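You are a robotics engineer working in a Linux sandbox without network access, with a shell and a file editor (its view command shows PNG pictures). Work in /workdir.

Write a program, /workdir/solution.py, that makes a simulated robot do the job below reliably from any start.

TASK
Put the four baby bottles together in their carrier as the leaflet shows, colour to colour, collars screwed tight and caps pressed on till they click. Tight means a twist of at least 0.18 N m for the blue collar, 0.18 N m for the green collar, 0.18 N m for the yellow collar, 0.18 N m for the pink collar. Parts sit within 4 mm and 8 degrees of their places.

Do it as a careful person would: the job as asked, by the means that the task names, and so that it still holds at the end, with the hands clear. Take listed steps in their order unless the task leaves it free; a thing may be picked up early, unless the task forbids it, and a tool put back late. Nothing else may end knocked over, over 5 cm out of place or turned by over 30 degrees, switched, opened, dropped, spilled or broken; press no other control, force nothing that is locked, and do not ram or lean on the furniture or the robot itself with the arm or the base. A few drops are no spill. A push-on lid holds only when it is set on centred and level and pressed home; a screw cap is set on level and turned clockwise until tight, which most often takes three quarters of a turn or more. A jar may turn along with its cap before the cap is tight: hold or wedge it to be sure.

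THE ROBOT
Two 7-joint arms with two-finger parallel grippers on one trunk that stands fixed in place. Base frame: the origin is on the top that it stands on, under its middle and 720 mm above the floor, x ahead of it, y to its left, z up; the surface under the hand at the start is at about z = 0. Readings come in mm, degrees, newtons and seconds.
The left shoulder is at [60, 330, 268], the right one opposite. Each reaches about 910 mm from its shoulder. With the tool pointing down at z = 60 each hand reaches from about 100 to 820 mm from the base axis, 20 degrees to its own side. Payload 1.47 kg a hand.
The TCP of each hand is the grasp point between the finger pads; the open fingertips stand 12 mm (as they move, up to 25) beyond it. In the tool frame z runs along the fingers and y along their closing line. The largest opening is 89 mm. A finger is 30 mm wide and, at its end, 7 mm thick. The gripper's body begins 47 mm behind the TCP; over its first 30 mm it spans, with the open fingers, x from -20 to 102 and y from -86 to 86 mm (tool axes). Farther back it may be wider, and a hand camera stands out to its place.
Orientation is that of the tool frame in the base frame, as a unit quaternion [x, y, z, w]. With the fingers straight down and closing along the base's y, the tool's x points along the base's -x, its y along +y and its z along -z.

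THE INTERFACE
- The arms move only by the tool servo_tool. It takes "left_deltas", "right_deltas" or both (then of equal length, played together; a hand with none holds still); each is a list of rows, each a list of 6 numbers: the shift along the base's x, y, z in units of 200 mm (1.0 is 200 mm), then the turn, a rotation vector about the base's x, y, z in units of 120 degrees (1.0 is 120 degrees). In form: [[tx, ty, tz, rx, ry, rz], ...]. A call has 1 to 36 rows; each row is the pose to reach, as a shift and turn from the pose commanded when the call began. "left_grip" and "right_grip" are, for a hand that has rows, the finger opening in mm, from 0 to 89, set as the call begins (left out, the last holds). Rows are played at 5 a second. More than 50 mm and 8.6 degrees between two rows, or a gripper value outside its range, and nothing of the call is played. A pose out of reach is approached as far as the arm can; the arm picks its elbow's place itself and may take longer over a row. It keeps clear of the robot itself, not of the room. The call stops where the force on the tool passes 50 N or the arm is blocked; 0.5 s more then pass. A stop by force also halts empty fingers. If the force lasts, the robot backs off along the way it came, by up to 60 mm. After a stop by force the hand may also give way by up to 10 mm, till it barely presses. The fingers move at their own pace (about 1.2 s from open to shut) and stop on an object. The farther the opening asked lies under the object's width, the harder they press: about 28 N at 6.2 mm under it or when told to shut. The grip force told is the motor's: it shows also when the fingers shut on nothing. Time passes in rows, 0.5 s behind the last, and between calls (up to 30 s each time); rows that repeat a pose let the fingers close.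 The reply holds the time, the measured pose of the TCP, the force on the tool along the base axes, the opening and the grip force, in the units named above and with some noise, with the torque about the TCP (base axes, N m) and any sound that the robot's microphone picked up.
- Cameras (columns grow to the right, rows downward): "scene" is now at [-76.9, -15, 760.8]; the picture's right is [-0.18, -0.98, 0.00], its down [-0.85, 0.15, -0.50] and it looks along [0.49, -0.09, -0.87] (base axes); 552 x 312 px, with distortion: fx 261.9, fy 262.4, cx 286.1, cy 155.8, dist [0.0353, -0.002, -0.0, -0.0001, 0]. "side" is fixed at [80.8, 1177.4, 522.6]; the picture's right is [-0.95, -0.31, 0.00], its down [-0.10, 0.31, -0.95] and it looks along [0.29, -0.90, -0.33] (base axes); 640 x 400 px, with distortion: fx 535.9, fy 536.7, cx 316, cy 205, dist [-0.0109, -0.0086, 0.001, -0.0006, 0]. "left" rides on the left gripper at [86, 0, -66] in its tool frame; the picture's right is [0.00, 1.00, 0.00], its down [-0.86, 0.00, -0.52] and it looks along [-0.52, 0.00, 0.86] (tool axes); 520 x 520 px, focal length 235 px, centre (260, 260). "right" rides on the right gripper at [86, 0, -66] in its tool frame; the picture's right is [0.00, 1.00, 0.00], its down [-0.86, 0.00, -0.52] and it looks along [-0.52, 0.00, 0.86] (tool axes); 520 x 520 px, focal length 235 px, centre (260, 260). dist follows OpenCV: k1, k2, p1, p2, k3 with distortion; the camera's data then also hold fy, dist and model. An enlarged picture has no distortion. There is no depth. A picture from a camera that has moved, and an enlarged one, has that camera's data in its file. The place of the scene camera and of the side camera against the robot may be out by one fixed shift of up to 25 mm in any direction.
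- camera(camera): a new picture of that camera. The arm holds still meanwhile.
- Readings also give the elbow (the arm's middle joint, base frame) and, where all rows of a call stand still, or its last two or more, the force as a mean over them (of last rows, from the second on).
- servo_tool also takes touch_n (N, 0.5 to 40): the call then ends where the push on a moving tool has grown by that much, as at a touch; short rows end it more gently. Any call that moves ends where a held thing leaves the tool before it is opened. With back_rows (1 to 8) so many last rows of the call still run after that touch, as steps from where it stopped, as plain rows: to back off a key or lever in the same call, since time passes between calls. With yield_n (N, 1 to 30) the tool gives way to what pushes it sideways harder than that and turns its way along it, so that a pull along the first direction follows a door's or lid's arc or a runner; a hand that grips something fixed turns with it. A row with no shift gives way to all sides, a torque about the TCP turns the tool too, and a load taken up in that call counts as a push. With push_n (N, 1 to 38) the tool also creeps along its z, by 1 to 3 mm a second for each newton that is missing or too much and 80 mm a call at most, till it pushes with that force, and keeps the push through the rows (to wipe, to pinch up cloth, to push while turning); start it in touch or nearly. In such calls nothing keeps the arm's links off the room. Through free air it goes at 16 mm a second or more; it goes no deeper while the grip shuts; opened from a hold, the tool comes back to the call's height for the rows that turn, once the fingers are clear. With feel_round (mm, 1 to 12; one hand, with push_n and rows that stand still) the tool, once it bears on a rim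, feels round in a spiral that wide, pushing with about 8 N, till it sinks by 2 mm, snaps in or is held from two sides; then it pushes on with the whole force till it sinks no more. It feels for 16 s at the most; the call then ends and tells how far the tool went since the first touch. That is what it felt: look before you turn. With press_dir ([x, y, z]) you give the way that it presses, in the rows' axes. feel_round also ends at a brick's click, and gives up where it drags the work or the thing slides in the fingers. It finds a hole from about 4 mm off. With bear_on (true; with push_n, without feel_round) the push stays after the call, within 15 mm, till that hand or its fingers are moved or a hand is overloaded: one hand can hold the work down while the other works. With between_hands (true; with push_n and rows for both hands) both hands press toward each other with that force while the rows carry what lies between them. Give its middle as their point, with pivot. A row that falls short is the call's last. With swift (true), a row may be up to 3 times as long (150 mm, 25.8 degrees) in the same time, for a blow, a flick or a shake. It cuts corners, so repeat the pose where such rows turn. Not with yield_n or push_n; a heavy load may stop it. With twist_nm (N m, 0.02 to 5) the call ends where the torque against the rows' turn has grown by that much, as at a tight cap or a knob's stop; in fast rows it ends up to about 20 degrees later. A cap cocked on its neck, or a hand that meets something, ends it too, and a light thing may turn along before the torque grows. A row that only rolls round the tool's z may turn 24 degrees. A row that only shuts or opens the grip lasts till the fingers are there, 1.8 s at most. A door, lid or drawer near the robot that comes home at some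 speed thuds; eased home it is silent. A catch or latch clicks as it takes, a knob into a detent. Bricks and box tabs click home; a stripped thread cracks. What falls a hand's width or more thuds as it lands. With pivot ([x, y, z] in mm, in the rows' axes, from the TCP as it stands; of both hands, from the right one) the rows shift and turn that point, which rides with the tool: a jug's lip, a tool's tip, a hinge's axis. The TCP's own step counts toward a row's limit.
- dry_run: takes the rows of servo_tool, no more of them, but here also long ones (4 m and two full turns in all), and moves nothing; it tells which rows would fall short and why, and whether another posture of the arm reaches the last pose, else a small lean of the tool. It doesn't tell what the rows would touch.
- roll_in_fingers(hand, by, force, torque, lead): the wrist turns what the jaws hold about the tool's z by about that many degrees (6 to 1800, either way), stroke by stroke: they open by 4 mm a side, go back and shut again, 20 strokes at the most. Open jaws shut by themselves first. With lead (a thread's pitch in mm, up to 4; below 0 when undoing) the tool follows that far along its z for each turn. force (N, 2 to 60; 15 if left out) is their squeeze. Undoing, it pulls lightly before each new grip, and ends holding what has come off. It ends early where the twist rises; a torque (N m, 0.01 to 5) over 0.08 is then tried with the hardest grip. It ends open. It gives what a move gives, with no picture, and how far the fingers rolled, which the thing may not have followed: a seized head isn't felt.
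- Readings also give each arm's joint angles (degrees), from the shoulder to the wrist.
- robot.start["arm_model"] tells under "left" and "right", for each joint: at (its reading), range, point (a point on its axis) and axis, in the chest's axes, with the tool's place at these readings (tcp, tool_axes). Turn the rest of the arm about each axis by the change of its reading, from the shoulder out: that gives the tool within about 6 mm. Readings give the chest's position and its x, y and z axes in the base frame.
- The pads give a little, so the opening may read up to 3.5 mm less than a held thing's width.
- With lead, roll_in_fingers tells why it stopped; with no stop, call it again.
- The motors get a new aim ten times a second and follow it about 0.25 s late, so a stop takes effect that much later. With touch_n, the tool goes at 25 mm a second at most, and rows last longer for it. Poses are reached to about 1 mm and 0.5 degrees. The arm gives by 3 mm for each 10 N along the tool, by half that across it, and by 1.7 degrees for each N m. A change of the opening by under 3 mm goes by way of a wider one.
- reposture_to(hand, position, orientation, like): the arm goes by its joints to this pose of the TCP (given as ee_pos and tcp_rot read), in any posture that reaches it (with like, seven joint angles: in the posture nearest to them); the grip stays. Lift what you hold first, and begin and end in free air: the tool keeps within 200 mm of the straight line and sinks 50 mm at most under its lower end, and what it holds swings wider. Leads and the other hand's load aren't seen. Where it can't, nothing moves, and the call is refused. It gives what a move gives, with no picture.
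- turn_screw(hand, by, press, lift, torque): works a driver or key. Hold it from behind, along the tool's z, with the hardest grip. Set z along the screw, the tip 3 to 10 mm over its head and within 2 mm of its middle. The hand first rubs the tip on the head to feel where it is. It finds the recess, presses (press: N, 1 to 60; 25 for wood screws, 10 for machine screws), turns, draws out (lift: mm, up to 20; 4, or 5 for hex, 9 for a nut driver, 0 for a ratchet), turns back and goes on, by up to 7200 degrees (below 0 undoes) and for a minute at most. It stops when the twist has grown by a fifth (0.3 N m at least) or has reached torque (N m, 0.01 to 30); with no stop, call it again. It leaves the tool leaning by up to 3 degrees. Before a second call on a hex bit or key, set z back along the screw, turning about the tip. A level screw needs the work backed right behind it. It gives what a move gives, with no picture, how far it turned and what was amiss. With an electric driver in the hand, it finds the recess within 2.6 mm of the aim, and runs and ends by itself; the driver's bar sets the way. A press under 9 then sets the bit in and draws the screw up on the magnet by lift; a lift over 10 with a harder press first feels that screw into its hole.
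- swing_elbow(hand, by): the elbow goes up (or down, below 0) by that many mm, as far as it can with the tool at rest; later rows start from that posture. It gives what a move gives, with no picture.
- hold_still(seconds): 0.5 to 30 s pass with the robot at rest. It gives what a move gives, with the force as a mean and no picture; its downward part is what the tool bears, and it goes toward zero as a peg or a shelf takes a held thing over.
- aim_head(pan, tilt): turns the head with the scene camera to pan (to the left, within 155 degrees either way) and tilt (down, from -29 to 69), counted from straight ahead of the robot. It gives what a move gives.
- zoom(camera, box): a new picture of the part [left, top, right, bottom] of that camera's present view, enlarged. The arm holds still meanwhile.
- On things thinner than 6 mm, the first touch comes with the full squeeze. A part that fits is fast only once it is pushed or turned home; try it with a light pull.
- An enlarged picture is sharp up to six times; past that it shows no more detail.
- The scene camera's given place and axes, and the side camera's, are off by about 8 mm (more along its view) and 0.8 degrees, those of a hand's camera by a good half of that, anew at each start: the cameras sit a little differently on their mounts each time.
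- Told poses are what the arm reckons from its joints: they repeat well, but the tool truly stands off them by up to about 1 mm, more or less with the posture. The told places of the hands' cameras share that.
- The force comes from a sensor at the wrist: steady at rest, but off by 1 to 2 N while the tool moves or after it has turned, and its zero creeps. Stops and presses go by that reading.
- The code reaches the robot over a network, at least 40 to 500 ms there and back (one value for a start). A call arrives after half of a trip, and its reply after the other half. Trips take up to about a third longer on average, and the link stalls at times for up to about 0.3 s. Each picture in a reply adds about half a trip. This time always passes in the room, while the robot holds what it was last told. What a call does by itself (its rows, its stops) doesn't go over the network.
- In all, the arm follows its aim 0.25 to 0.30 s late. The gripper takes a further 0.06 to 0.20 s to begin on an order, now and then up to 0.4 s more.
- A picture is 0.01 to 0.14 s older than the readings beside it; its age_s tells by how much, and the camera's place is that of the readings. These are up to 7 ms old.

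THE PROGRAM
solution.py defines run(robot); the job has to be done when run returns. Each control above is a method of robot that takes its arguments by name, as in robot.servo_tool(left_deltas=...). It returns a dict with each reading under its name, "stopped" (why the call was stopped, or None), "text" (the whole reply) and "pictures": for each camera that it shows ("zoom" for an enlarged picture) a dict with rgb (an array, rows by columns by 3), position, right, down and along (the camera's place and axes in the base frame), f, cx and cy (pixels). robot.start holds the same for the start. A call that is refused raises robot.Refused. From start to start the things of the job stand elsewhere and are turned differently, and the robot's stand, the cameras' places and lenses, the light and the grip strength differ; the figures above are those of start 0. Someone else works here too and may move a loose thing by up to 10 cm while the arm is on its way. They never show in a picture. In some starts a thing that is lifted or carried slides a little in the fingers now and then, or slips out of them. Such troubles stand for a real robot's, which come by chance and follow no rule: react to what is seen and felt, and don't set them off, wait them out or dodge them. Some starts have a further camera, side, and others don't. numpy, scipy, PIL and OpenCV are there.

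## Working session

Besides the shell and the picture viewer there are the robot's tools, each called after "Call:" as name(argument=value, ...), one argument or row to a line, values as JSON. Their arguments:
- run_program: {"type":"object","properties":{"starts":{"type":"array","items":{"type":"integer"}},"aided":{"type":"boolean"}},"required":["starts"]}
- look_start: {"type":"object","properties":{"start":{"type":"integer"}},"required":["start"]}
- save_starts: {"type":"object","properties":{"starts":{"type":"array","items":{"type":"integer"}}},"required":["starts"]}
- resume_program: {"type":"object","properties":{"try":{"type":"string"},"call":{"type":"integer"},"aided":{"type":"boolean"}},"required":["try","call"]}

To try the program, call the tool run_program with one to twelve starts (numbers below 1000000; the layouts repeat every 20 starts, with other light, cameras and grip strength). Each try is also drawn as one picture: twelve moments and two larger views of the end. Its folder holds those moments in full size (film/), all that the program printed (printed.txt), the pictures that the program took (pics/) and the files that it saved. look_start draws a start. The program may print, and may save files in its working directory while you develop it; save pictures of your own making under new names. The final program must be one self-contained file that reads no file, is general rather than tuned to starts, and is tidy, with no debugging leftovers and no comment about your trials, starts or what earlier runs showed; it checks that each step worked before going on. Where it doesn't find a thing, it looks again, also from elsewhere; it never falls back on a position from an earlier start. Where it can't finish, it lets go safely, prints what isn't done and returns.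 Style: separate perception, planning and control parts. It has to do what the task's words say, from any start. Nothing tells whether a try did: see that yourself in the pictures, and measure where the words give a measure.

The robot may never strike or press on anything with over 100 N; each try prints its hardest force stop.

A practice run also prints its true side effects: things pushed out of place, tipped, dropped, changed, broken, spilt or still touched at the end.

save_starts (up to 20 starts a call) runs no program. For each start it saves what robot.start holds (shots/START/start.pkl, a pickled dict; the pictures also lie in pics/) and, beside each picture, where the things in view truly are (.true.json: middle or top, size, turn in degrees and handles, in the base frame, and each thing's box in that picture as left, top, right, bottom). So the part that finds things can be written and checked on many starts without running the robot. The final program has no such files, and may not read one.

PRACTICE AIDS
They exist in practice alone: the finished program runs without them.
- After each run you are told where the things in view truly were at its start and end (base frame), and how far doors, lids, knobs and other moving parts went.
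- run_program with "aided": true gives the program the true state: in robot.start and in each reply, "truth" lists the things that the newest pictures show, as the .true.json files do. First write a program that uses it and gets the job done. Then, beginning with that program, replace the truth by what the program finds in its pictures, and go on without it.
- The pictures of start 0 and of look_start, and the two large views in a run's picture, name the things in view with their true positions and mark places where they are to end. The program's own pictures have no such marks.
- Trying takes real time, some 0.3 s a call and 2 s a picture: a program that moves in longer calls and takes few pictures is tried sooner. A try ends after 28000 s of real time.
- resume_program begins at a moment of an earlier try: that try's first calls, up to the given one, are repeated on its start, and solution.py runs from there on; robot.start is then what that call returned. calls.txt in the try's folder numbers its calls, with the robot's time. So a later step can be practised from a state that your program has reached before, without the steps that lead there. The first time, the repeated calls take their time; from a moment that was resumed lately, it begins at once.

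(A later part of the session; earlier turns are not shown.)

```bash
cd /workdir && cat src/e_plan.py
```

```text
# ======================================================================================
# Planning
# ======================================================================================


class Chain:
    """One arm's kinematics, for many postures at once."""
    READY = np.array([0.0, 0.0, 0.0, 110.0, 0.0, 70.0, 0.0])

    def __init__(self, model, chest):
        self.at = np.radians(model["at"])
        self.low, self.high = np.radians(np.add(model["range"], [6, -6])).T
        self.pivots, self.axes = np.add(model["point"], chest), unit(model["axis"])
        self.tool = Pose(np.add(model["tcp"], chest), Rotation.from_matrix(np.transpose(model["tool_axes"])).as_matrix())
        self.base = self.pivots[0] * [1, 1, 0]
        self.side = np.sign(self.base[1])

    def forward(self, joints):
        """The tool's places and rotations, and each joint's pivot and axis."""
        rotation, shift = np.tile(np.eye(3), (len(joints), 1, 1)), 0.0
        pivots, axes = [], []
        for pivot, axis, turn in zip(self.pivots, self.axes, (joints - self.at).T):
            pivots.append(rotation @ pivot + shift)
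            axes.append(rotation @ axis)
            rotation = rotation @ Rotation.from_rotvec(np.outer(turn, axis)).as_matrix()
            shift = pivots[-1] - rotation @ pivot
        return rotation @ self.tool.position + shift, rotation @ self.tool.rotation, np.stack(pivots, 1), np.stack(axes, 1)

    def usual(self, pose):
        """A posture near the one in which the arm usually takes that pose."""
        azimuth = bearing(pose.backed(150).position - self.base)
        roll = (pose.attitude[0] - azimuth) % 360 - 180
        return self.READY + self.side * np.array([-azimuth, 0, 0, 0, 0, 0, roll])

    def solve(self, poses):
        """Joint angles for the poses, and which of the poses they reach."""
        places, rotations = map(np.array, zip(*poses))
        joints = np.radians([self.usual(pose) for pose in poses])
        for _ in range(30):
            place, rotation, pivots, axes = self.forward(joints)
            miss = np.c_[(places - place) / 300, Rotation.from_matrix(rotations @ rotation.mT).as_rotvec()]
            levers = np.concatenate([np.cross(axes, place[:, None] - pivots) / 300, axes], 2)
            for _ in range(2):
                step = (levers @ np.linalg.solve(levers.mT @ levers + 1e-3 * np.eye(6), miss[..., None]))[..., 0]
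                levers[((joints <= self.low) & (step < 0)) | ((joints >= self.high) & (step > 0))] = 0
            joints = np.clip(joints + step / np.maximum(np.abs(step).max(1, keepdims=True) / 0.4, 1), self.low, self.high)
        forearms = np.linspace(pivots[:, 3], pivots[:, 5], 8)
        clear = Trunk.post_distance(forearms).min(0) > 70
        return np.degrees(joints), clear & (np.linalg.norm(miss, axis=1) * 300 < 1.0)


@cache
def hand_cloud(opening):
    """Points (x, y, z, room wanted round it) on the outside of the hand and the wrist, in the tool frame."""
    cloud = [(0.0, 0.0, z, 62.0) for z in range(-170, -300, -40)]
    for low, high in gripper_boxes(opening):
        spacing, room = (8, 1.5) if high[2] > -40 else (14, 6.0)
        grid = np.array(list(product(*(np.linspace(a, b, int((b - a) / spacing) + 2) for a, b in zip(low, high)))))
        cloud += [(*point, room) for point in grid[box_distance(grid, low, high) > -1e-6]]
    return np.array(cloud)


def placed(cloud, poses):
    return np.array([cloud[:, :3] @ rotation.T + position for position, rotation in poses])


def clearances(cloud, poses, bodies, ample=20.0):
    """For each pose and each body, the room left between the body and a cloud that rides on the tool."""
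    points = placed(cloud, poses)
    wanted = np.broadcast_to(cloud[:, 3], points.shape[:2])
    room = np.empty((len(poses), len(bodies)))
    for k, body in enumerate(bodies):
        offset = points - body.middle
        near = np.einsum("ijk,ijk->ij", offset, offset) < (body.size + ample + wanted) ** 2
        gaps = np.full(near.shape, ample)
        gaps[near] = body.distance(points[near]) - wanted[near]
        room[:, k] = gaps.min(1)
    return room


@dataclass
class Grip:
    """A part as it sits in the tool frame, the width the fingers close to, and how awkward that is."""
    held: Part
    width: float
    effort: float = 0.0

    @staticmethod
    def on(part, lean, height, offset, bite, effort):
        """The fingers pinch the part at that height, offset along their width and bite behind their tips."""
        axis = about([0, 1, 0], -lean) @ -UP
        width = 2 * part.shape.radius_at(height + np.linspace(-bite, 2, 8)).max()
        pinch = np.array([offset, 0.0, finger_reach(width) - bite])
        return Grip(replace(part, origin=pinch - height * axis, axis=axis), width, effort)

    def near(self, part, rotation):
        """The tool pose that holds the part so, turned as little as may be from that rotation."""
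        rotation = swing(rotation @ self.held.axis, part.axis) @ rotation
        return Pose(part.origin - rotation @ self.held.origin, rotation)

    def fall(self, goal):
        """How far over a standing goal the part must be let go for the hand to stay off the table."""
        cloud = hand_cloud(round(self.width))
        overhang = ((self.held.origin - cloud[:, :3]) @ self.held.axis + cloud[:, 3]).max() - goal.origin[2]
        return min(overhang + 0.5, 12.0) if goal.tilt < 1 and overhang > 0 else 0.0

    def pads(self, opening):
        """Points in the tool frame that the fingertips sweep as they shut."""
        across = np.linspace(self.width - 2, opening + 2, 3) / 2
        return np.array(list(product((-12, -4, 4, 12), [*across, *-across], finger_reach(self.width) - np.arange(0, 21, 7))))

    def poses(self, part):
        """The tool poses, all round the part's axis, that hold it so."""
        first = self.near(part, Pose.facing(part.origin, bearing(part.axis)).rotation if part.tilt < 170 else np.eye(3))
        return [self.near(part, about(part.axis, turn) @ first.rotation) for turn in range(0, 360, 15)]


def upright_grips(part):
    """Grips from over the part's top that leave its foot free."""
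    lowest = {"bottle": 95.5, "teat": 11.3, "collar": 2.5, "cap": 11.0}[part.kind]
    for lean in (0, 10, -10, 20, -20, 28, -28):
        offset, (cos, sin, _) = -7 * np.clip(lean / 20, -1, 1), np.abs(heading(lean))
        yield Grip.on(part, lean, lowest + (15 - abs(offset)) * sin + 5 * cos, offset, 5, abs(lean) / 10)


def side_grips(part, leans):
    """Grips at so many degrees to the part's axis, for turning it over."""
    heights = {"bottle": (50, 66), "teat": (8.5,), "collar": (7,), "cap": (15,)}[part.kind]
    for (rank, lean), height, offset, bite in product(enumerate(leans), heights, (0, -8, 8), (10, 5)):
        yield Grip.on(part, lean, height, offset, bite, 0.5 * rank + abs(offset) / 8 + (10 - bite) / 5)


class Stance(NamedTuple):
    """A pose at which to take or leave a part, and how wide to open there."""
    cost: float
    pose: Pose
    opening: float


class Transfer(NamedTuple):
    hand: str
    part: Part
    grip: Grip
    pick: Stance
    goal: Part


STAND_OFF = 65.0
PINCH, REACH_IN = 36, 170.0
LEAD_IN = {"bottle": 42.0, "teat": 30.0, "collar": 58.0, "cap": 52.0}
RIGHTS_ITSELF = {"bottle": 8, "teat": 22, "collar": 35, "cap": 20}
LIES_AT = {"bottle": 90, "teat": 110, "collar": 90, "cap": 102}


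class GripPlanner:
    """Chooses hands, grips and poses that keep clear of what is on the table."""

    def __init__(self, table, chains):
        self.table, self.chains = table, chains
        self.shunned = []

    def shun(self, hand, pose):
        """Remember that a pose did not work."""
        self.shunned.append((hand, pose))

    def next_transfer(self, part, seat):
        """The transfer that seats the part, else one that brings it nearer to that, else None."""
        def near(body, room):
            gaps = {other: body.distance(other.surface()).min() for other in self.table.loose if other is not part}
            return sorted((other for other, gap in gaps.items() if gap < room), key=gaps.get)

        direct = [(part, upright_grips(part), [seat])]
        attempts = in_turn(*map(self._clearings, near(seat, 3)), direct, *map(self._clearings, [part, *near(part, 70)]))
        return next(filter(None, (self.transfer(*attempt) for attempt in attempts)), None)

    def _clearings(self, part):
        """Grips and goals for taking the part to another, free place: upright if possible, else nearly so, else on its side."""
        spots = self.free_spots(part)
        standing = [self._tilted(part, spot, 0) for spot in spots]
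        yield part, upright_grips(part), standing
        yield part, side_grips(part, (55, 62, 45, -38)), standing
        if part.tilt > 25:
            teetering = [self._tilted(part, spot, RIGHTS_ITSELF[part.kind], turn).raised(fall)
                         for fall, spot, turn in product((0, 4), spots[:4], (0, 180))]
            yield part, side_grips(part, (86, -56, 76, -62, -46)), teetering
            lying = [self._tilted(part, spot, LIES_AT[part.kind]) for spot in spots]
            yield part, side_grips(part, (90, 110, 135, -135, 145, -145)), lying

    @staticmethod
    def _tilted(part, spot, tilt, turn=0):
        """The part on the table at spot, tilted toward the nearer arm or by a turn off that direction."""
        toward = heading(bearing(Trunk.COLUMNS[int(spot[1] < 0)] - spot[:2]) + turn)
        axis = about(np.cross(UP, toward), tilt) @ UP
        part = replace(part, origin=spot - part.shape.height / 2 * axis, axis=axis)
        return part.raised(-part.lowest)

    def free_spots(self, part, count=10):
        """Bare places with room round them, handy for the arms."""
        spots = self.table.ground.bare_places(35)
        bodies = self.table.things(part) + self.table.fixtures("left")
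        room = np.min([self.table.ground.towel.gap(spots)] + [body.distance(spots + 10 * UP) for body in bodies], axis=0)
        reach = np.linalg.norm(spots[:, None, :2] - Trunk.COLUMNS, axis=2)
        cost = (np.abs(reach.min(1) - 470) + 2 * np.maximum(reach.max(1) - 680, 0) * (part.tilt < 25)
                + 0.4 * np.linalg.norm(spots - part.middle, axis=1) + 3 * np.maximum(90 - room, 0))
        chosen = [part.middle]
        for k in np.argsort(cost):
            if room[k] > 50 and len(chosen) <= count and all(np.linalg.norm(spots[k] - c) > 70 for c in chosen):
                chosen.append(spots[k])
        return chosen[1:]

    def transfer(self, part, grips, goals):
        """The best way to bring the part to one of the goals with one of the grips, or None."""
        best, least = None, np.inf
        options = [(grip.effort + np.linalg.norm(part.middle - chain.base) / 300, hand, grip)
                   for grip in grips for hand, chain in self.chains.items()]
        for effort, hand, grip in sorted(options, key=lambda option: option[0]):
            pick = effort + 0.5 < least and self.stance(hand, grip, part, part)
            for rank, goal in enumerate(goals if pick else []):
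                fall = grip.fall(goal)
                cost, goal = effort + pick.cost + 0.3 * rank + fall / 4, goal.raised(fall) if fall else goal
                drop = cost + 0.5 < least and self.stance(hand, grip, goal, part)
                if drop and cost + drop.cost < least:
                    best, least = Transfer(hand, part, grip, pick, goal), cost + drop.cost
        return best

    def stance(self, hand, grip, part, *gone):
        """The best pose round the part's axis for that grip, with a way in and a way out, or None."""
        chain, things, fixtures = self.chains[hand], self.table.things(*gone), self.table.fixtures(hand)
        poses = [pose for pose in grip.poses(part) if self._tenable(chain, pose, grip.width)]
        if not poses:
            return None
        ways = [pose.backed(STAND_OFF) for pose in poses] + [pose.raised(LEAD_IN[part.kind]) for pose in poses]
        joints, reached = chain.solve(poses + ways)
        strain = np.where(reached, self._strain(joints), np.inf).reshape(3, -1).max(0)
        strain += [self._doubt(hand, pose) + self._sight_cost(pose.backed(STAND_OFF), part, things) for pose in poses]
        stances = []
        for spare, effort in ((14, 0.0), (7, 2.0)):
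            opening = round(grip.width + spare)
            open_ways = clearances(hand_cloud(opening), ways, things + fixtures).min(1).reshape(2, -1).min(0) > 2
            effort += 20 * self.table.ground.towel.covers(placed(grip.pads(opening), poses)).mean(1)
            costs = np.where(open_ways, strain + effort + self._crowding(poses, opening, part, things + fixtures), np.inf)
            stances += [Stance(cost, pose, opening) for cost, pose in zip(costs, poses) if cost < np.inf]
            if costs.min() < 2:
                break
        return min(stances, key=lambda stance: stance.cost, default=None)

    def _turns(self, hand, places, opening, bodies):
        """Poses, clockwise from one to the next, that point down at the first place, and the cost of each.

        The cost is infinite unless the hand, turned so, can be at all the places."""
        chain = self.chains[hand]
        yaws = bearing(places[0] - chain.base) + np.arange(315, 30, -15)
        poses = [Pose.facing(place, yaw) for place in places for yaw in yaws]
        joints, reached = chain.solve(poses)
        clear = clearances(hand_cloud(opening), poses, bodies + self.table.fixtures(hand)).min(1) > 2
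        costs = np.where(reached & clear, self._strain(joints), np.inf).reshape(len(places), -1).max(0)
        return poses[:len(yaws)], costs

    def stroke(self, part, tcp, opening):
        """The hand, the first pose and the angle of the longest clockwise turn that can be made straight over the part."""
        beside = [t for t in self.table.things() if np.linalg.norm((t.middle - part.middle)[:2]) > 20]
        strokes = []
        for hand in HANDS:
            poses, costs = self._turns(hand, [tcp, tcp + 40 * UP], opening, beside)
            for run in (list(run) for free, run in groupby(range(len(poses)), lambda k: costs[k] < np.inf) if free):
                cost = -len(run) / 4 + costs[run].min() + self._doubt(hand, poses[run[0]]) + (hand == "left")
                strokes.append((cost, hand, poses[run[0]], 15.0 * (len(run) - 1)))
        return min(strokes, key=lambda stroke: stroke[0])[1:] if strokes else None

    def fold(self, place, target):
        """The hand, and a pose near place, with which the towel can be pinched and carried over target; or None."""
        towel = self.table.ground.towel
        spots = towel.cells[towel.depths > 10]
        for spot in spots[np.argsort(np.linalg.norm(spots - place, axis=1))[:600:5]]:
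            tcp = spot + finger_reach(PINCH) * UP
            for hand in HANDS:
                poses, costs = self._turns(hand, [tcp, tcp + 120 * UP, target + 120 * UP], PINCH, self.table.things())
                cost, pose = min(((cost + self._doubt(hand, pose), pose) for cost, pose in zip(costs, poses)), key=lambda c: c[0])
                if cost < 10:
                    return hand, pose
        return None

    def meetings(self, hand, pose, held):
        """Pairs of poses, ever nearer to the other arm: of the hand with its part aloft, and of the other hand under that."""
        other = HANDS[1 - HANDS.index(hand)]
        own, helping = self.chains[hand], self.chains[other]
        toward = unit((helping.base - pose.position) * [1, 1, 0])
        drop = 82 - Pose.facing(np.zeros(3), 0).to_base(held).lowest
        yaws = [yaw for yaw in pose.attitude[0] + np.array([0, 45, -45, 90, -90, 135, -135]) if heading(yaw) @ toward > -0.3]
        for shift in range(0, 400, 30):
            spot = pose.position * [1, 1, 0] + shift * toward
            holds = [Pose.facing(spot + height * UP, bearing(-toward) + turn, 0, -60)
                     for height, turn in product((135, 160, 190), (-30, 30, -45, 45))]
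            ways = holds + [hold.backed(REACH_IN) for hold in holds]
            joints, reached = helping.solve(ways)
            room = clearances(hand_cloud(88), ways, self.table.things() + self.table.fixtures(other)).min(1)
            fit = (reached & (self._strain(joints) < 2) & (room > 10)).reshape(2, -1).all(0)
            if fit.any():
                hold = holds[fit.argmax()]
                tops = [Pose.facing(hold.position + drop * UP, yaw) for yaw in yaws]
                wrist = own.usual(pose)[6] + own.side * (np.array(yaws) - pose.attitude[0])
                yield from islice(((top, hold) for top, roll in zip(tops, wrist) if abs(roll) < 150), 1)

    @staticmethod
    def _tenable(chain, pose, width):
        """Whether the hand stays over the table, leans no more than it can, and is near enough to its arm."""
        cloud = hand_cloud(round(width))
        return (angle_between(pose.rotation[:, 2], -UP) < 66 and (placed(cloud, [pose])[0, :, 2] - cloud[:, 3]).min() > 0
                and np.linalg.norm(pose.backed(247).position - chain.pivots[1]) < 730)

    @staticmethod
    def _strain(joints):
        """The cost of each posture's nearness to the arm's limits."""
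        swivel, elbow, wrist = np.abs(joints[:, [2, 3, 6]]).T
        return wrist / 400 + np.maximum([swivel - 25, 40 - elbow, 2 * (elbow - 168), wrist - 140], 0).sum(0) / 8

    def _doubt(self, hand, pose):
        tried = sum(who == hand and (pose.apart(failed) < (40, 25)).all() for who, failed in self.shunned)
        return 12.0 * tried + (angle_between(pose.rotation[:, 2], -UP) / 50) ** 2

    def _sight_cost(self, hover, part, things):
        """How much the things beside the part, and the towel, hide of it and of what it stands on."""
        line = np.linspace(part.middle * [1, 1, 0] + 10 * UP, part.middle, 6)
        eye = hover.position + hover.rotation @ [86, 0, -66]
        beside = [t for t in things if isinstance(t, Part) and 30 < np.linalg.norm((t.middle - part.middle)[:2]) < 130]
        veiled = self.table.ground.towel.covers(part.middle + np.outer(range(10, 70, 10), unit(eye - part.middle)))
        return 3.0 * (blocked(line, eye, beside).mean() + veiled.mean())

    def _crowding(self, poses, opening, part, bodies):
        """The cost of the open hand's nearness to the bodies at each pose; infinite where it would touch them."""
        cloud = hand_cloud(opening)
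        room = clearances(cloud, poses, bodies)
        points = placed(cloud, poses)
        sunk = np.maximum(self.table.ground.height(points) - points[..., 2], 0).max(1)
        cost = (np.maximum(10 - room, 0) ** 2).sum(1) / 20 + sunk / 4
        return np.where((room.min(1) > 0) & (clearances(cloud, poses[:1], [part]) > -1).all(), cost, np.inf)


class RoutePlanner:
    """Finds ways for a hand, and what it holds, round its arm's column and over the things on the table."""
    CRUISE = 200.0

    def __init__(self, table, chains):
        self.table, self.chains = table, chains
        self.random = np.random.default_rng(0)

    def routes(self, hand, start, joints, goal, opening, held):
        """Lists of poses that lead from start to goal clear of everything, the plainest first."""
        chain, cloud = self.chains[hand], hand_cloud(round(opening))
        if held:
            cloud = np.r_[cloud, np.pad(held.surface(), ((0, 0), (0, 1)), constant_values=3.0)]
        floor = 0.0 if held or (start.apart(goal) < (60, 20)).all() else self.CRUISE
        first, last = self._polar(chain, start, joints), self._polar(chain, goal, chain.usual(goal))
        for vias in self._detours(first, last):
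            sweep = self._sweep(chain, [first, *vias, last])
            lifts = self._lifts(hand, sweep, cloud, floor)
            if lifts is not None:
                route = [pose.raised(lift) for pose, lift in zip(sweep, lifts)]
                if chain.solve(route[1:])[1].all():
                    yield route + [goal]

    @staticmethod
    def _polar(chain, pose, joints):
        """The pose as azimuth, radius and height about the arm's column, yaw against the azimuth, roll and pitch."""
        offset, (yaw, roll, pitch) = pose.position - chain.base, pose.attitude
        azimuth, wrist = bearing(offset), 180 + chain.side * joints[6]
        return np.array([azimuth, np.hypot(*offset[:2]), offset[2], wrist + (yaw - azimuth - wrist + 180) % 360 - 180, roll, pitch])

    def _detours(self, first, last):
        """Sets of poses to pass through: a straight line, then arcs, then ones drawn at random."""
        thirds = np.linspace(first, last, 4)[1:3]
        least = min(first[1], last[1], 260)
        sag = 0.9 * thirds[:, 1].mean() * (1 - np.cos(np.radians(first[0] - last[0]) / 2))
        for inward in (sag, sag + 60, sag + 140, 0, -80):
            yield [np.r_[via[0], max(via[1] - inward, least), via[2:]] for via in thirds]
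        for _ in range(150):
            ends = [first + self.random.uniform(0, 0.6) * (last - first), last + self.random.uniform(0, 0.6) * (first - last)]
            yield [np.r_[end[0], self.random.uniform(least, max(end[1], 330)), end[2:] + self.random.normal(0, [20, 35, 3, 3])]
                   for end in ends]

    @staticmethod
    def _sweep(chain, knots):
        steps = [knots[0]]
        for a, b in zip(knots, knots[1:]):
            length = np.linalg.norm([np.radians(b[0] - a[0]) * max(a[1], b[1]), *(b - a)[1:3]])
            steps += list(np.linspace(a, b, 2 + int(max(length / 28, np.abs(b - a)[3:].max() / 12)))[1:])
        return [Pose.facing(chain.base + radius * heading(azimuth) + height * UP, azimuth + yaw, roll, pitch)
                for azimuth, radius, height, yaw, roll, pitch in steps]

    def _lifts(self, hand, poses, cloud, floor):
        """How far to raise each pose so that the way rises once and falls once; None where that does not help."""
        things, fixtures = self.table.things(), self.table.fixtures(hand)
        if clearances(cloud, [pose.raised(150) for pose in poses[1:]], fixtures[:1]).min() < -1:
            return None
        points = placed(cloud, poses)
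        ground = self.table.ground.height(points) if self.table.ground else 0.0
        lifts = np.maximum((ground + 20 + cloud[:, 3] - points[..., 2]).max(1), [floor - p.position[2] for p in poses]).clip(0)
        wanted = np.r_[[12.0] * len(things), np.minimum(clearances(cloud, poses[:1], fixtures)[0] - 1, 0)]
        unsure = np.arange(len(poses))
        for _ in range(15):
            unsure = unsure[(clearances(cloud, [poses[k].raised(lifts[k]) for k in unsure], things + fixtures) < wanted).any(1)]
            if not len(unsure):
                rising, falling = np.maximum.accumulate(lifts), np.maximum.accumulate(lifts[::-1])[::-1]
                return ndimage.maximum_filter1d(np.minimum(rising, falling), 3)
            lifts[unsure] += 15
        return None
```

```bash
cd /workdir && cat src/f_control.py src/d_find.py
```

```text
# ======================================================================================
# Control
# ======================================================================================


class Mishap(Exception):
    """A step did not go as planned."""


class Arm:
    """One arm with its gripper and its camera."""
    GIVE = 0.3

    def __init__(self, robot, hand, readings):
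        self.robot, self.hand, self.readings = robot, hand, readings
        self.lens = Lens(robot.start["pictures"][hand], self.pose)
        self.grip = None
        self.clicked = False
        self.slack = np.zeros(3)

    def _reading(self, name):
        return np.array(self.readings[f"{self.hand}_{name}"], float)

    @property
    def pose(self):
        return Pose(self._reading("ee_pos"), Rotation.from_quat(self._reading("tcp_rot")).as_matrix())

    @property
    def joints(self):
        return self._reading("joint angles")

    @property
    def opening(self):
        return float(self._reading("gripper_width"))

    @property
    def force(self):
        return self._reading("contact_force")

    @property
    def twist(self):
        return float(self._reading("moment")[2])

    @property
    def holding(self):
        """Whether the fingers are as far apart as the part that they took is wide."""
        return self.grip is not None and -5 < self.opening - self.grip.width < 4

    def _call(self, control, **arguments):
        try:
            reply = getattr(self.robot, control)(**arguments)
        except self.robot.Refused as refusal:
            raise Mishap(f"{control} was refused: {refusal}") from None
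        self.readings.update(reply)
        self.clicked |= any(line.startswith("heard") and ("snap" in line or "click" in line) for line in reply["text"].splitlines())
        return reply

    def view(self, picture):
        return View(picture, self.lens, self.pose.position, self.opening)

    def look(self):
        return self.view(self._call("camera", camera=self.hand)["pictures"][self.hand])

    def zoom(self, points):
        return self.view(self._call("zoom", camera=self.hand, box=self.lens.frame(self.pose, points))["pictures"]["zoom"])

    def _rows(self, poses):
        """Shifts and turns, in mm and degrees, from where the tool is to each pose."""
        here, rows, last = self.pose, [], np.zeros(3)
        for position, rotation in poses:
            turn = Rotation.from_matrix(rotation @ here.rotation.T).as_rotvec(degrees=True)
            last = min(turn, turn - 360 * unit(turn), key=lambda option: np.linalg.norm(option - last))
            rows.append(np.r_[position - here.position, last])
        return np.array(rows)

    def _deltas(self, rows):
        return {f"{self.hand}_deltas": (np.asarray(rows) / np.repeat([200, 120], 3)).tolist()}

    def _play(self, rows, opening=None, **options):
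        if opening is not None:
            options[f"{self.hand}_grip"] = float(opening)
        reply = self._call("servo_tool", **self._deltas(rows), **options)
        self.slack *= not reply["stopped"]
        return reply

    def _steps(self, poses, stride):
        """Poses along the way through the given ones, a row's length apart."""
        corners = [self.pose, *poses]
        marks = np.r_[0, np.cumsum([(a.apart(b) / (stride, 8.0)).max() + 1e-6 for a, b in zip(corners, corners[1:])])]
        along = np.interp(np.linspace(0, marks[-1], int(marks[-1]) + 2)[1:], marks, np.arange(len(marks)))
        legs = np.minimum(along.astype(int), len(poses) - 1)
        return [corners[leg].toward(corners[leg + 1], share) for leg, share in zip(legs, along - legs)]

    def can_follow(self, poses):
        chosen = [poses[k] for k in np.unique(np.linspace(0, len(poses) - 1, 36).round().astype(int))]
        try:
            return "fall short" not in self.robot.dry_run(**self._deltas(self._rows(chosen)))["text"]
        except self.robot.Refused:
            return False

    def check_grip(self):
        if self.grip and not self.holding:
            raise Mishap(f"the {self.grip.held.name} is not in the fingers, which stand at {self.opening:.0f} mm")

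    def follow(self, poses, opening=None):
        """Go through the poses in free air."""
        while poses:
            poses = self._steps(poses, 24.0 if self.grip else 36.0)
            rows = self._rows(poses[:35])
            sharp = np.linalg.norm(np.diff(rows[:, 3:], axis=0), axis=1) > 8.5
            count = 1 + sharp.argmax() if sharp.any() else len(rows)
            stopped = self._play([*rows[:count], rows[count - 1]], opening)["stopped"]
            self.check_grip()
            if stopped or (self.pose.apart(poses[count - 1]) > (12, 6)).any():
                raise Mishap(f"the {self.hand} hand did not get through: {stopped or 'out of reach'}")
            poses, opening = poses[count:], None

    def feel(self, goal, force, stride=8.0):
        """Go straight to goal, but stop at a touch of that force."""
        rows = self._rows(self._steps([goal], max(stride, self.pose.apart(goal)[0] / 30)))
        self._play([*rows, rows[-1]], touch_n=force)
        self.check_grip()

    def set_opening(self, opening):
        self._play(np.zeros((1, 6)), opening)

    def pinch(self):
        """Shut the fingers while their tips press lightly on what is under them."""
        self._play(np.zeros((8, 6)), 0, push_n=7)

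    def take_posture(self, joints):
        """Go over to the posture nearest to those joint angles, with the tool where it is."""
        self._call("reposture_to", hand=self.hand, position=self._reading("ee_pos").tolist(),
                   orientation=self._reading("tcp_rot").tolist(), like=list(map(float, joints)))
        self.check_grip()

    def bear_down(self, centre, push):
        """Push down over centre, and make up for the arm's giving way sideways under that force."""
        self._play(np.zeros((3, 6)), push_n=min(push, 20))
        shift = (centre - self.pose.position + self.GIVE * self.force) * [1, 1, 0] * max(push / 20, 1)
        self.slack = shift.copy()
        self._play([np.r_[shift * share, 0, 0, 0] for share in (0.4, 0.7, 1, 1)], push_n=push)

    def turn(self, degrees, pace=20.0, **options):
        """Roll the tool clockwise, as seen from behind it; gives the angle made and whether the call was stopped."""
        before, count = self.pose.rotation, int(abs(degrees) / pace) + 1
        rows = [np.r_[0, 0, 0, before[:, 2] * degrees * k / count] for k in range(1, count + 1)]
        wrist = self.joints[6]
        stopped = self._play([*rows, rows[-1]], **options)["stopped"]
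        made = Rotation.from_matrix(before.T @ self.pose.rotation).as_rotvec(degrees=True)[2]
        rough = (self.joints[6] - wrist) * (1 if self.hand == "right" else -1)
        return rough + (made - rough + 180) % 360 - 180, stopped

    def rise(self, height):
        """Go up from the pose last commanded, which after bearing down lies under and beside the tool."""
        self._play([np.r_[height * share * UP - self.slack, 0, 0, 0] for share in (0.7, 1, 1)])
        self.slack = np.zeros(3)


class Towel:
    """The cells of the table over which the pictures, from whatever side, all show cloth."""
    LEVELS = np.arange(3.0, 30.0, 6.0)

    def __init__(self, views, parts):
        near = TableGrid.mosaic(views, lambda v: np.dstack([v.cloth] * 2).astype(np.float32), 15.0)[..., 0] > 0.3
        points = TableGrid.points(0.0)[near][:, None] + np.outer(self.LEVELS, UP)
        seen, shown = np.zeros((2, *points.shape[:2]))
        for view in views if near.any() else ():
            plain = view.sees(points) & (np.linalg.norm(view.eye - points, axis=2) < 2.2 * view.eye[2])
            cloth = view.shows_cloth(points)
            ask = plain & ~cloth
            plain[ask] = ~blocked(points[ask], view.eye, parts)
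            seen, shown = seen + plain, shown + (plain & cloth)
        covered = np.zeros(near.shape, np.uint8)
        covered[near] = (shown > 0.8 * seen).any(1)
        covered = patches(covered, cv2.erode(covered, disc(9)))
        depths = ndimage.distance_transform_edt(covered) * TableGrid.CELL
        self.cells, self.depths = TableGrid.points(0.0)[covered], depths[covered]
        self.heights = covered * np.minimum(15 + depths, 55)
        self.gaps = ndimage.distance_transform_edt(~covered) * TableGrid.CELL + (0 if covered.any() else 1e3)
        self.middle = self.cells.mean(0) if covered.any() else None

    def gap(self, points):
        """How far the cloth is from each point, as seen from above."""
        return TableGrid.lookup(self.gaps, points)

    def touches(self, part):
        return self.gap(part.surface()).min() < 8

    def covers(self, points):
        return TableGrid.lookup(self.heights, points) > points[..., 2]


class Ground:
    """What covers the table: bare wood, a mat, or the towel."""
    MAT = 8.0

    def __init__(self, views):
        def layers(view):
            red, yellow = view.tones[..., 1], view.tones[..., 2]
            return np.dstack([(np.abs(red - 0.3 * yellow) < 0.09) & (np.abs(yellow) < 0.25), yellow < -0.35]).astype(np.float32)

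        self.wood, grey = TableGrid.mosaic(views, layers, 0.0).transpose(2, 0, 1)
        grey = cv2.morphologyEx(np.uint8(grey > 0.6), cv2.MORPH_CLOSE, disc(5))
        self.mats = self.MAT * patches(grey, cv2.erode(grey, disc(25)))
        self.towel = Towel(views, ())

    def height(self, points):
        return np.maximum(TableGrid.lookup(self.mats, points), TableGrid.lookup(self.towel.heights, points))

    def bare_places(self, room):
        """Points well away from the table's edges with that many mm of bare wood all round."""
        free = ndimage.distance_transform_edt((self.wood > 0.6) & (self.towel.heights == 0)) * TableGrid.CELL > room
        top = cv2.fillConvexPoly(np.zeros(free.shape, np.uint8), cv2.convexHull(np.argwhere(free.T).astype(np.int32)), 1)
        free &= ndimage.distance_transform_edt(np.pad(top, 1))[1:-1, 1:-1] * TableGrid.CELL > 70
        return TableGrid.points(0.0)[::6, ::6][free[::6, ::6]]


def find_leaflet(views, ground):
    """The leaflet: a wide, deep patch that is not wood, with wood before it and to both sides."""
    x, y = np.meshgrid(*[np.arange(-260, 261, TableGrid.CELL)] * 2, indexing="ij")
    half = Leaflet.HALF_WIDTH
    zones = ((x < 0) & (x > -20) & (abs(y) < half), (x > 0) & (x < 130) & (abs(y) < half),
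             (x > 0) & (x < 20) & (abs(y) < half), (x > 0) & (x < 30) & (abs(y) > half) & (abs(y) < half + 24))
    template = sum(weight * zone / zone.sum() for weight, zone in zip((1, -1, -1, 1), zones))
    match = cv2.filter2D(ground.wood, -1, template)
    foot = TableGrid.points(0.0)[np.unravel_index(match.argmax(), match.shape)]
    return fit_body(views, Leaflet(foot, np.eye(3)), (), ON_TABLE, (2.0, 1.2))


def best_views(views, point, count):
    """Pictures that show a place large and from different sides."""
    seeing = [v for v in views if v.sees(point + np.array([[0, 0, -12], [0, 0, 12]])).any()]
    chosen = []

    def worth(view):
        novelty = min([angle_between(view.eye - point, v.eye - point) for v in chosen] + [30])
        return (novelty + 5) * view.focal / np.linalg.norm(point - view.eye)

    while seeing and len(chosen) < count:
        chosen.append(max(seeing, key=worth))
        seeing.remove(chosen[-1])
    return chosen


@dataclass
class Sighting:
    part: Part
    score: float


UNUSUAL = ((0, 12, 25, 65, 80, 110, 125, 160, 175), (0, 0.02, 0.14, 0.14, 0.06, 0.06, 0.14, 0.14, 0.06))


def sight(views, guess, others, stiffness, steps=(3.0, 2.0, 1.2)):
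    """Fit a guessed part to the pictures and tell how well it then agrees with them."""
    views = best_views(views, guess.middle, 4)
    part = fit_body(views, guess, others, stiffness, steps)
    evidence = weigh(views, part, others, 1.5)
    sunk, afloat = max(-3 - part.lowest, 0), max(part.lowest - 12, 0)
    doubt = 0.02 * sunk + min(0.01 * afloat, 0.1) + np.interp(part.tilt, *UNUSUAL)
    return Sighting(part.above_table(), evidence.score * min(1.0, evidence.points / 25) - doubt)


def overlapping(a, b):
    core = a.origin + np.outer(np.linspace(0.15, 0.85, 5) * a.shape.height, a.axis)
    return b.distance(core).min() < 0.4 * a.shape.radius


class PartSearch:
    """Looks in pictures for some of the parts, beside the things whose places are known."""
    STANDING = [UP, -UP]
    FALLEN = STANDING + [heading(a) for a in range(0, 360, 30)] + [unit(heading(a) + UP) for a in range(0, 360, 45)]
    SURE, LEAST = 0.55, 0.28

    def __init__(self, views, ground, known, allowed):
        self.views, self.ground, self.known = views, ground, list(known)
        self.spots = {colour: [] for colour in PAINTS}
        for height in (20.0, 45.0):
            mosaic = TableGrid.mosaic(views, lambda v: v.paints, height)
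            for k, colour in enumerate(PAINTS):
                for spot in TableGrid.peaks(mosaic[..., k], height, 0.12, 40):
                    if allowed(spot) and all(np.linalg.norm((spot - s)[:2]) > 14 for s in self.spots[colour]):
                        self.spots[colour].append(spot)

    def find(self, wanted, guesses=()):
        """Sightings of the wanted parts, which are given as (kind, colour); guesses are tried besides the spots."""
        sightings = [sight(self.views, guess, self.known, looseness(6, 12)) for guess in guesses]
        sightings += self._try(set(wanted), self.STANDING, looseness([15, 15, 0.7], 1.0), self.known, 10)
        sure = [s.part for s in self._choose(sightings, wanted) if s.score > self.SURE]
        missing = {w for w in wanted if wanted.count(w) > sum((p.kind, p.colour) == w for p in sure)}
        sightings += self._try(missing, self.FALLEN, looseness([15, 15, 3], 12.0), self.known + sure, 4)
        parts = [s.part for s in self._choose(sightings, wanted)]
        return [sight(self.views, p, self.known + [o for o in parts if o is not p], looseness(2.0, 3.0), (1.2, 0.3))
                for p in parts]

    def _resting(self, kind, colour, spot, axis):
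        """A part with that axis on the table or on the carrier, with the middle of its paint over spot."""
        part = Part(kind, colour, spot - np.mean(SHAPES[kind].painted) * axis, axis)
        part = part.raised(TableGrid.lookup(self.ground.mats, spot) - part.lowest)
        for carrier in (body for body in self.known if isinstance(body, Carrier)):
            while carrier.distance(part.surface()).min() < -2:
                part = part.raised(4)
        return part

    def _try(self, sorts, axes, stiffness, others, most):
        parts = [o for o in others if isinstance(o, Part)]
        sightings = []
        for kind, colour in sorts:
            spots = [s for s in self.spots[colour] if all(p.distance(s[None])[0] > 8 for p in parts)]
            for spot in spots[:most]:
                rough = [sight(self.views, self._resting(kind, colour, spot, axis), others, stiffness, (3.5,))
                         for axis in axes]
                likely = [s.part for s in sorted(rough, key=lambda s: -s.score)[:3] if s.score > 0.08]
                fine = [sight(self.views, part, others, stiffness) for part in likely]
                sightings += fine + [sight(self.views, s.part.pointing(-s.part.axis), others, stiffness)
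                                     for s in fine if abs(s.part.tilt - 90) < 20]
        return sightings

    def _choose(self, sightings, wanted):
        """The set of sightings that explains the pictures best with no two parts in one place."""
        def best(pool, kinds):
            if not pool:
                return []
            first, rest = pool[0], pool[1:]
            options = [best(rest, kinds)]
            if first.part.kind in kinds:
                apart = [s for s in rest if not overlapping(s.part, first.part)]
                at = kinds.index(first.part.kind)
                options.append([first] + best(apart, kinds[:at] + kinds[at + 1:]))
            return max(options, key=lambda option: sum(s.score - self.LEAST for s in option))

        chosen = []
        for colour in PAINTS:
            pool, taken = [], [k for k in self.known if isinstance(k, Part)] + [s.part for s in chosen]
            for sighting in sorted(sightings, key=lambda s: -s.score):
                part = sighting.part
                rivals = taken + [s.part for s in pool if s.part.kind == part.kind]
                if part.colour == colour and sighting.score > self.LEAST and not any(overlapping(part, r) for r in rivals):
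                    pool.append(sighting)
            chosen += best(pool[:9], [kind for kind, paint in wanted if paint == colour])
        return chosen
```

```bash
cd /workdir && diff -r exp/src_before_ctx6 src | grep -v '^>' | head -150; ls exp/src_before_ctx6 runs
```

```text
diff -r exp/src_before_ctx6/b_fit.py src/b_fit.py
143a144,149
diff -r exp/src_before_ctx6/e_plan.py src/e_plan.py
151c151
< PINCH, FOLD = 36, 90.0
---
174c174
<         direct = [] if self.table.ground.towel.touches(part) else [(part, upright_grips(part), [seat])]
---
200,201c200,201
<         """Bare places with room round them, handy for the arms; close by for a part that may drag the towel along."""
<         spots, towel = self.table.ground.bare_places(35), self.table.ground.towel
---
203c203
<         room = np.min([towel.gap(spots)] + [body.distance(spots + 10 * UP) for body in bodies], axis=0)
---
205,210c205,206
<         way = np.linalg.norm(spots - part.middle, axis=1)
<         if towel.touches(part):
<             cost = way + np.linalg.norm(spots - towel.middle, axis=1) + 2 * np.maximum(70 - room, 0)
<         else:
<             cost = (np.abs(reach.min(1) - 470) + 2 * np.maximum(reach.max(1) - 680, 0) * (part.tilt < 25)
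<                     + 0.4 * way + 3 * np.maximum(90 - room, 0))
---
276,277c272,273
<     def fold(self, place, shift):
<         """The hand, and a pose near place, with which the towel can be pinched, lifted and carried by shift; or None."""
---
283c279
<                 poses, costs = self._turns(hand, [tcp, tcp + FOLD * UP, tcp + shift + FOLD / 2 * UP], PINCH, self.table.things())
---
287a284,304
diff -r exp/src_before_ctx6/g_job.py src/g_job.py
284a285,359
294a370
297a374
325a403,404
329,330d407
<                 if table.ground.towel.touches(transfer.part):
<                     self.scout.look_under_towel()
356,374d432
<     def fold_towel(self, place, shift):
<         """Pinch the towel near place, lift that piece and lay it down that much farther on."""
<         plan = self.planner.fold(place, shift)
<         if not plan:
<             raise Mishap("the towel is not to be got hold of")
<         hand, pose = plan
<         arm = self.mover.use(hand)
<         self.planner.shun(hand, pose)
<         if self.mover.travel(arm, pose.raised(FOLD), PINCH, then=[pose]):
<             arm.feel(pose.raised(-3), 5)
<             arm.pinch()
<             arm.rise(40)
<             over = Pose(pose.position + shift, pose.rotation)
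<             arm.follow([pose.raised(FOLD), over.raised(FOLD)])
<             arm.feel(over.raised(FOLD / 2), 3)
<             arm.set_opening(PINCH + 10)
<             arm.follow([over.raised(FOLD + 40)])
<             self.scout.look_under_towel()
< 
394,396c452,457
<         stance = self._hover(arm, goal)
<         self.scout.examine_held(arm, arm.zoom(around(arm.pose.to_base(arm.grip.held), 14)))
<         pose = arm.grip.near(goal, stance.pose.rotation)
---
520c581
<                 self._let_go(arm, max(arm.opening, arm.grip.width + 12 if arm.grip else 0))
---
567a629,630
exp/src_before_ctx6:
a_models.py
b_fit.py
c_find.py
d_find.py
e_plan.py
f_control.py
g_job.py
shapes.txt

runs:
002_start0
003_start0
004_start0
005_start0
006_start0
007_start0
008_start0
009_start0
010_start0
011_start14
011_start8
011_start9
012_start0
012_start1
012_start10
012_start11
012_start12
012_start15
012_start17
012_start2
012_start3
012_start4
012_start5
012_start7
013_start0
014_start0
014_start3
015_start0
015_start1
015_start10
015_start3
015_start5
015_start9
016_start10
016_start11
016_start14
016_start16
016_start17
016_start2
016_start4
016_start6
016_start8
017_start14
017_start22
017_start23
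017_start24
017_start30
017_start31
017_start32
017_start33
017_start39
018_start22
018_start24
018_start30
018_start33
018_start39
019_start22
019_start24
019_start30
019_start32
019_start33
019_start39
020_start24
020_start26
020_start27
020_start30
020_start32
020_start33
020_start35
020_start38
021_start33
022_start33
023_start33
024_start33
025_start33
026_start33
027_start33
```

```bash
cd /workdir && cat pv pw sm lg; ls runs/020_start33 | head -50; ls runs/020_start33/pics | wc -l; sed -n 1,200p runs/020_start33/log.txt | grep -n -E "trace_towel|next_transfer|#1(3[0-9]|4[0-5]) " | cut -c1-220
```

```text
#!/usr/bin/env python
# pv RUN call...: the pictures taken at (or first after) those calls -> view/a.png
import sys,re,glob,os
sys.path.insert(0,'/workdir'); import tools, numpy as np, cv2
from PIL import Image
ims=[];lab=[];run=None
for a in sys.argv[1:]:
    if '_start' in a:
        run=f'/workdir/runs/{a}'
        P=[(int(m[1]),int(m[2])) for l in open(run+'/log.txt') if (m:=re.match(r'#(\d+) \[\d+\]   (?:zoom|camera) (\d+)',l))]
        have=sorted((int(os.path.basename(f).split('_')[0]),f) for f in glob.glob(run+'/pics/*.png')); have=[h for h in have if h[0]>0]; continue
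    n,k=next(p for p in P if p[0]>=int(a)); ims.append(np.array(Image.open(have[k-1][1]).convert('RGB'))); lab.append(f'{run[-2:]} #{n}')
tools.montage(ims,min(4,len(ims)) if len(ims)!=6 else 3,'/workdir/view/a.png',0.6,lab)
#!/usr/bin/env python
# pw RUN from to [filter] [RUN from to filter]...: saved pictures by file number -> view/a.png
import sys,glob,os
sys.path.insert(0,'/workdir'); import tools, numpy as np, cv2
from PIL import Image
a=sys.argv[1:]; ims=[];lab=[]
while a:
    run,lo,hi,flt=a[:4]; a=a[4:]
    for f in sorted(glob.glob(f'/workdir/runs/{run}/pics/*.png'),key=lambda f:int(os.path.basename(f).split('_')[0])):
        n=int(os.path.basename(f).split('_')[0])
        if int(lo)<=n<=int(hi) and (flt=='-' or flt in f):
            im=np.array(Image.open(f).convert('RGB')); s=360/max(im.shape[:2]); ims.append(cv2.resize(im,None,fx=s,fy=s,interpolation=cv2.INTER_AREA)); lab.append(f'{run[-2:]} #{n}')
print(lab); tools.montage(ims[:16],4,'/workdir/view/a.png',1,lab[:16])
#!/bin/bash
# sm RUN [from] [to]: plans and mishaps of a try
awk -v lo=${2:-0} -v hi=${3:-99999} '{n=substr($1,2)+0} n>=lo && n<=hi' /workdir/runs/$1/log.txt | grep "next_transfer\|MISHAP\|survey\|REFUSED\|TOPPLE\|thud\|search ->\|refind\|Error\|passed its limit" | sed 's/ q \[[^]]*\]//; s/next_transfer -> //; s/  */ /g' | cut -c1-${4:-170} | head -70
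#!/usr/bin/env python
# lg RUN FROM TO [width]: a slice of a try's log
import sys,re
run,lo,hi=sys.argv[1],int(sys.argv[2]),int(sys.argv[3]); w=int(sys.argv[4]) if len(sys.argv)>4 else 190; n=0;c=0
for l in open(f'/workdir/runs/{run}/log.txt'):
    m=re.match(r'#(\d+) ',l); n=int(m[1]) if m else n
    if lo<=n<=hi and not re.match(r'#\d+ \[\d+\]   (zoom|camera)',l) and c<110:
        l=re.sub(r' q \[[^]]*\]','',l.rstrip()); l=re.sub(r'\s+',' ',l).replace("'",""); print(l[:w]); c+=1
calls.txt
film
film.png
fits.pkl
log.txt
pics
printed.txt
solution.py
state_141.pkl
130
101:#130 [184]   camera 48
102:#130 [184] trace_towel -> 4 views, middle [ 542.3 -564.5    0. ] cells 1408 touching []
103:#130 [184] _find -> 24 views, gone [] [0.86, 0.82, 0.58, 0.88, 0.73, 0.57, 0.75, 0.86, 0.54, 0.82, 0.81, 0.58, 0.6, 0.6, 0.44, 0.48]
104:#130 [184] survey -> carrier [362.   12.2  -0. ] 89.3 leaflet [552.5  63.5   0. ] missing [] [('left', array([ 0.6, -2.7,  6.4]), array([-0.2, -0.1, -0.1])), ('right', array([ 2.8,  2. , -0.4]), array([ 0.3, -0.1, -0
106:#130 [184] next_transfer -> right green collar [ 535.7 -447.    12. ] t3.0 ERR [ 0.7 -0.  -1. ] tilt 8 lean 0 cost 0.4 open 63 goal [ 456.  -468.     9.5] t0
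107:#132 [207]    r 36 {'right_grip': 63.0}  [ 532.3 -442.8  200. ] [-51.  -0.  -3.] F [0.0, -0.3, 0.4] Mz -0.03 w 62.7 q [ -24    3   12  119   -3   56 -140] 
108:#133 [208]    r 4 {}  [ 533.6 -444.2   92.8] [-51.  -0.  -3.] F [0.3, -0.3, 0.6] Mz -0.03 w 62.7 q [ -28   14   16  125   -8   40 -136] 
109:#134 [208]   zoom 49
110:#135 [208]   camera 50
111:#135 [208] close snug 0.41 score 0.84/69 green collar [ 535.3 -446.7   13.2] t8.9 ERR [0.3 0.3 0.2] tilt 8 moved [-0.4  0.3  1.2]
112:#135 [208] close snug 0.41 score 0.84/69 green collar [ 535.3 -446.7   13.2] t8.9 ERR [0.3 0.3 0.2] tilt 8 moved [-0.  0.  0.]
113:#135 [208] close snug 0.41 score 0.84/69 green collar [ 535.3 -446.7   13.2] t8.9 ERR [0.3 0.3 0.2] tilt 8 moved [-1.4  1.4  3.7]
114:#135 [208] close snug 0.42 score 0.84/69 green collar [ 535.2 -446.7   13.1] t8.6 ERR [0.2 0.3 0.1] tilt 8 moved [ 3.9 -1.3 -0.8]
115:#135 [208] close snug 0.41 score 0.84/69 green collar [ 535.3 -446.7   13.2] t8.8 ERR [0.3 0.3 0.2] tilt 8 moved [ 2.6 -1.9  1.3]
116:#136 [213]    r 2 {}  [ 528.5 -438.6   83.4] [-51.  -0.  -9.] F [-0.1, -0.2, 0.3] Mz -0.01 w 62.7 q [ -26   12   14  131  -17   32 -128] 
117:#137 [216]    r 8 {'touch_n': 5}  [ 533.9 -444.4   28.3] [-51.  -0.  -9.] F [0.0, 0.0, 0.0] Mz 0.0 w 62.7 q [ -24   20   10  130  -23   24 -123] 
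118:#138 [218]    r 1 {'right_grip': 0.0}  [ 533.8 -444.4   28.4] [-51.  -0.  -9.] F [-0.1, -0.1, 0.2] Mz 0.01 w 49.9 q [ -24   20   10  130  -23   24 -123] 
119:#139 [220]    r 3 {}  [ 533.6 -444.    53.8] [-51.  -0.  -9.] F [0.2, 0.1, -0.4] Mz 0.0 w 49.9 q [ -25   17   12  130  -20   28 -125] 
120:#141 [226]    l 22 {'left_grip': 88.0}  [404.  -90.5 239.8] [-80.  -0. -35.] F [0.1, -0.3, -0.3] Mz -0.02 w 88.9 q [-16  -4  62 128  46  32 112] 
121:#142 [229]    r 0 {'seconds': 3} hold_still [ 533.6 -444.1   53.7] [-51.  -0.  -9.] F [0.1, 0.0, -0.1] Mz -0.01 w 49.9 q [ -25   17   12  130  -20   28 -125] 
122:#142 [229] SEE low [0.1, 0.0, -0.1]
123:#143 [229]   zoom 51
124:#144 [232]    r 5 {}  [ 538.1 -504.7  120.4] [-51.  -0.  -9.] F [0.2, 0.2, -0.3] Mz -0.01 w 49.9 q [ -31   11   13  124  -12   38 -138] 
125:#145 [236]    r 0 {'seconds': 3} hold_still [ 538.1 -504.5  120. ] [-51.  -0.  -9.] F [0.1, -0.1, -0.1] Mz 0.0 w 49.9 q [ -31   11   13  124  -12   38 -138] 
126:#145 [236] SEE 120 [0.1, -0.1, -0.1]
```

```bash
cd /workdir && cat exp/e11.py; cat exp/warp.py; ls exp
```

```text
_RESUME = "/workdir/runs/020_start33/state_141.pkl"
def _strip(fitter, part, toward, roll=7, push=8):
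    table, arm, left = fitter.table, fitter.mover.arms["right"], fitter.mover.arms["left"]
    foot = part.middle * [1, 1, 0]
    def see(): left.zoom(np.array([foot + d for d in ([80, 0, 0], [-80, 0, 0], [0, 0, 70], [0, 90, 0])]))
    for k in range(2):
        tcp = foot + (part.shape.radius + 12) * toward + 25 * UP
        _L("toward", toward, tcp)
        for sign in (1, -1):
            pose = Pose.facing(tcp, bearing(toward) - 90 * sign, -roll * sign)
            if fitter.mover.travel(arm, pose.raised(45), 0, then=[pose]): break
        arm.feel(pose.raised(-5), 4)
        arm._play(np.zeros((3, 6)), push_n=push); arm.zoom(around(part, 40))
        for w in (30, 60, 89):
            arm._play([np.r_[-toward * s, 0, 0, 0] for s in (7, 15, 15, 15, 15)], w, push_n=push)
            if w > 30: arm.zoom(around(part.moved(np.eye(3), -toward * 30), 50))
        see()
        arm.rise(60); see()
        t = min(_S["truth"], key=lambda t: np.linalg.norm(np.array(t["centre"]) - foot)); _L("NOW", t["centre"], t["tilt"])
        foot = np.array(t["centre"]) * [1, 1, 0]; part = replace(part, origin=foot)
def _experiment(fitter):
    arm = fitter.mover.arms["right"]
    towel, foot = fitter.table.ground.towel, arm.pose.position * [1, 1, 0]
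    toward = unit(towel.cells[np.linalg.norm(towel.cells - foot, axis=1) < 80].mean(0) - foot)
    arm.feel(arm.pose.raised(-28), 3)
    part = arm.pose.to_base(arm.grip.held)
    fitter._let_go(arm, 63)
    _strip(fitter, part, toward)
import sys; sys.path.insert(0,'/workdir/exp')
from hull import *
def warp(f,z=15):
    p=load(f); R=B.camera_axes(p); x,y=np.meshgrid(np.arange(700,380,-1.),np.arange(-680,-330,1.))
    l=(np.dstack([x,y,0*x+z])-p['position'])@R; uv=(np.array([p['cx'],p['cy']])+p['f']*l[...,:2]/l[...,2:]).astype(np.float32)
    im=cv2.remap(p['rgb'],uv,None,cv2.INTER_LINEAR); im[::50]=255; im[:,::50]=255; return im
fs=[glob.glob('/workdir/runs/021_start33/pics/177_*.png')[0]]+[sorted(glob.glob(f'/workdir/runs/{r}/pics/*zoom*.png'),key=lambda f:int(os.path.basename(f).split('_')[0]))[-1] for r in sys.argv[1:]]
Image.fromarray(np.hstack([warp(f) for f in fs])).save('/workdir/view/a.png')
ba.py
cal.py
cal2.py
cal_err.py
col.py
dbg.py
dbg2.py
e1.py
e10.py
e11.py
e12.py
e13.py
e14.py
e2.py
e3.py
e4.py
e5.py
e6.py
e7.py
e8.py
e9.py
ed.py
fing.py
fingers_class.txt
fits.py
gr1.py
h.py
hull.py
kin.py
lib.py
modes.py
ortho_all.py
pl10.py
pl11.py
pl9.py
prof.py
prof2.py
prof3.py
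prof4.py
r1.py
r2.py
r3.py
s7.py
shape0.py
show.py
src_before_ctx5
src_before_ctx6
t_find.py
t_plan.py
tf.sh
tp.sh
tw1.py
tw2.py
tw3.py
tw4.py
tw5.py
tw6.py
tw7.py
tw8.py
v1.py
v10.py
v11.py
v12.py
v13.py
v2.py
v3.py
v4.py
v5.py
v5b.py
v6.py
v7.py
v8.py
v9.py
w1.py
w2.py
w3.py
w4.py
warp.py
wellfit.py
```

```bash
cd /workdir && ./pw 020_start33 120 180 zoom && cp view/a.png view/b.png && ./pw 020_start24 120 170 - && ls runs/019_start39/pics | wc -l; ./sm 019_start39 | head -20
```

```text
['33 #120', '33 #128', '33 #133', '33 #137', '33 #159', '33 #170', '33 #173', '33 #177', '33 #180']
['24 #123', '24 #124', '24 #127', '24 #128', '24 #132', '24 #139', '24 #142', '24 #145', '24 #149', '24 #150', '24 #160', '24 #164', '24 #167']
96
#90 [124] survey -> carrier [372.3 -69.9 0. ] 90.1 leaflet [534.9 -54.7 0. ] missing [('collar', 'pink')] [('left', array([-4.9, 0. , 9.7]), array([-0.1, 0. , 0.1])), ('r
```

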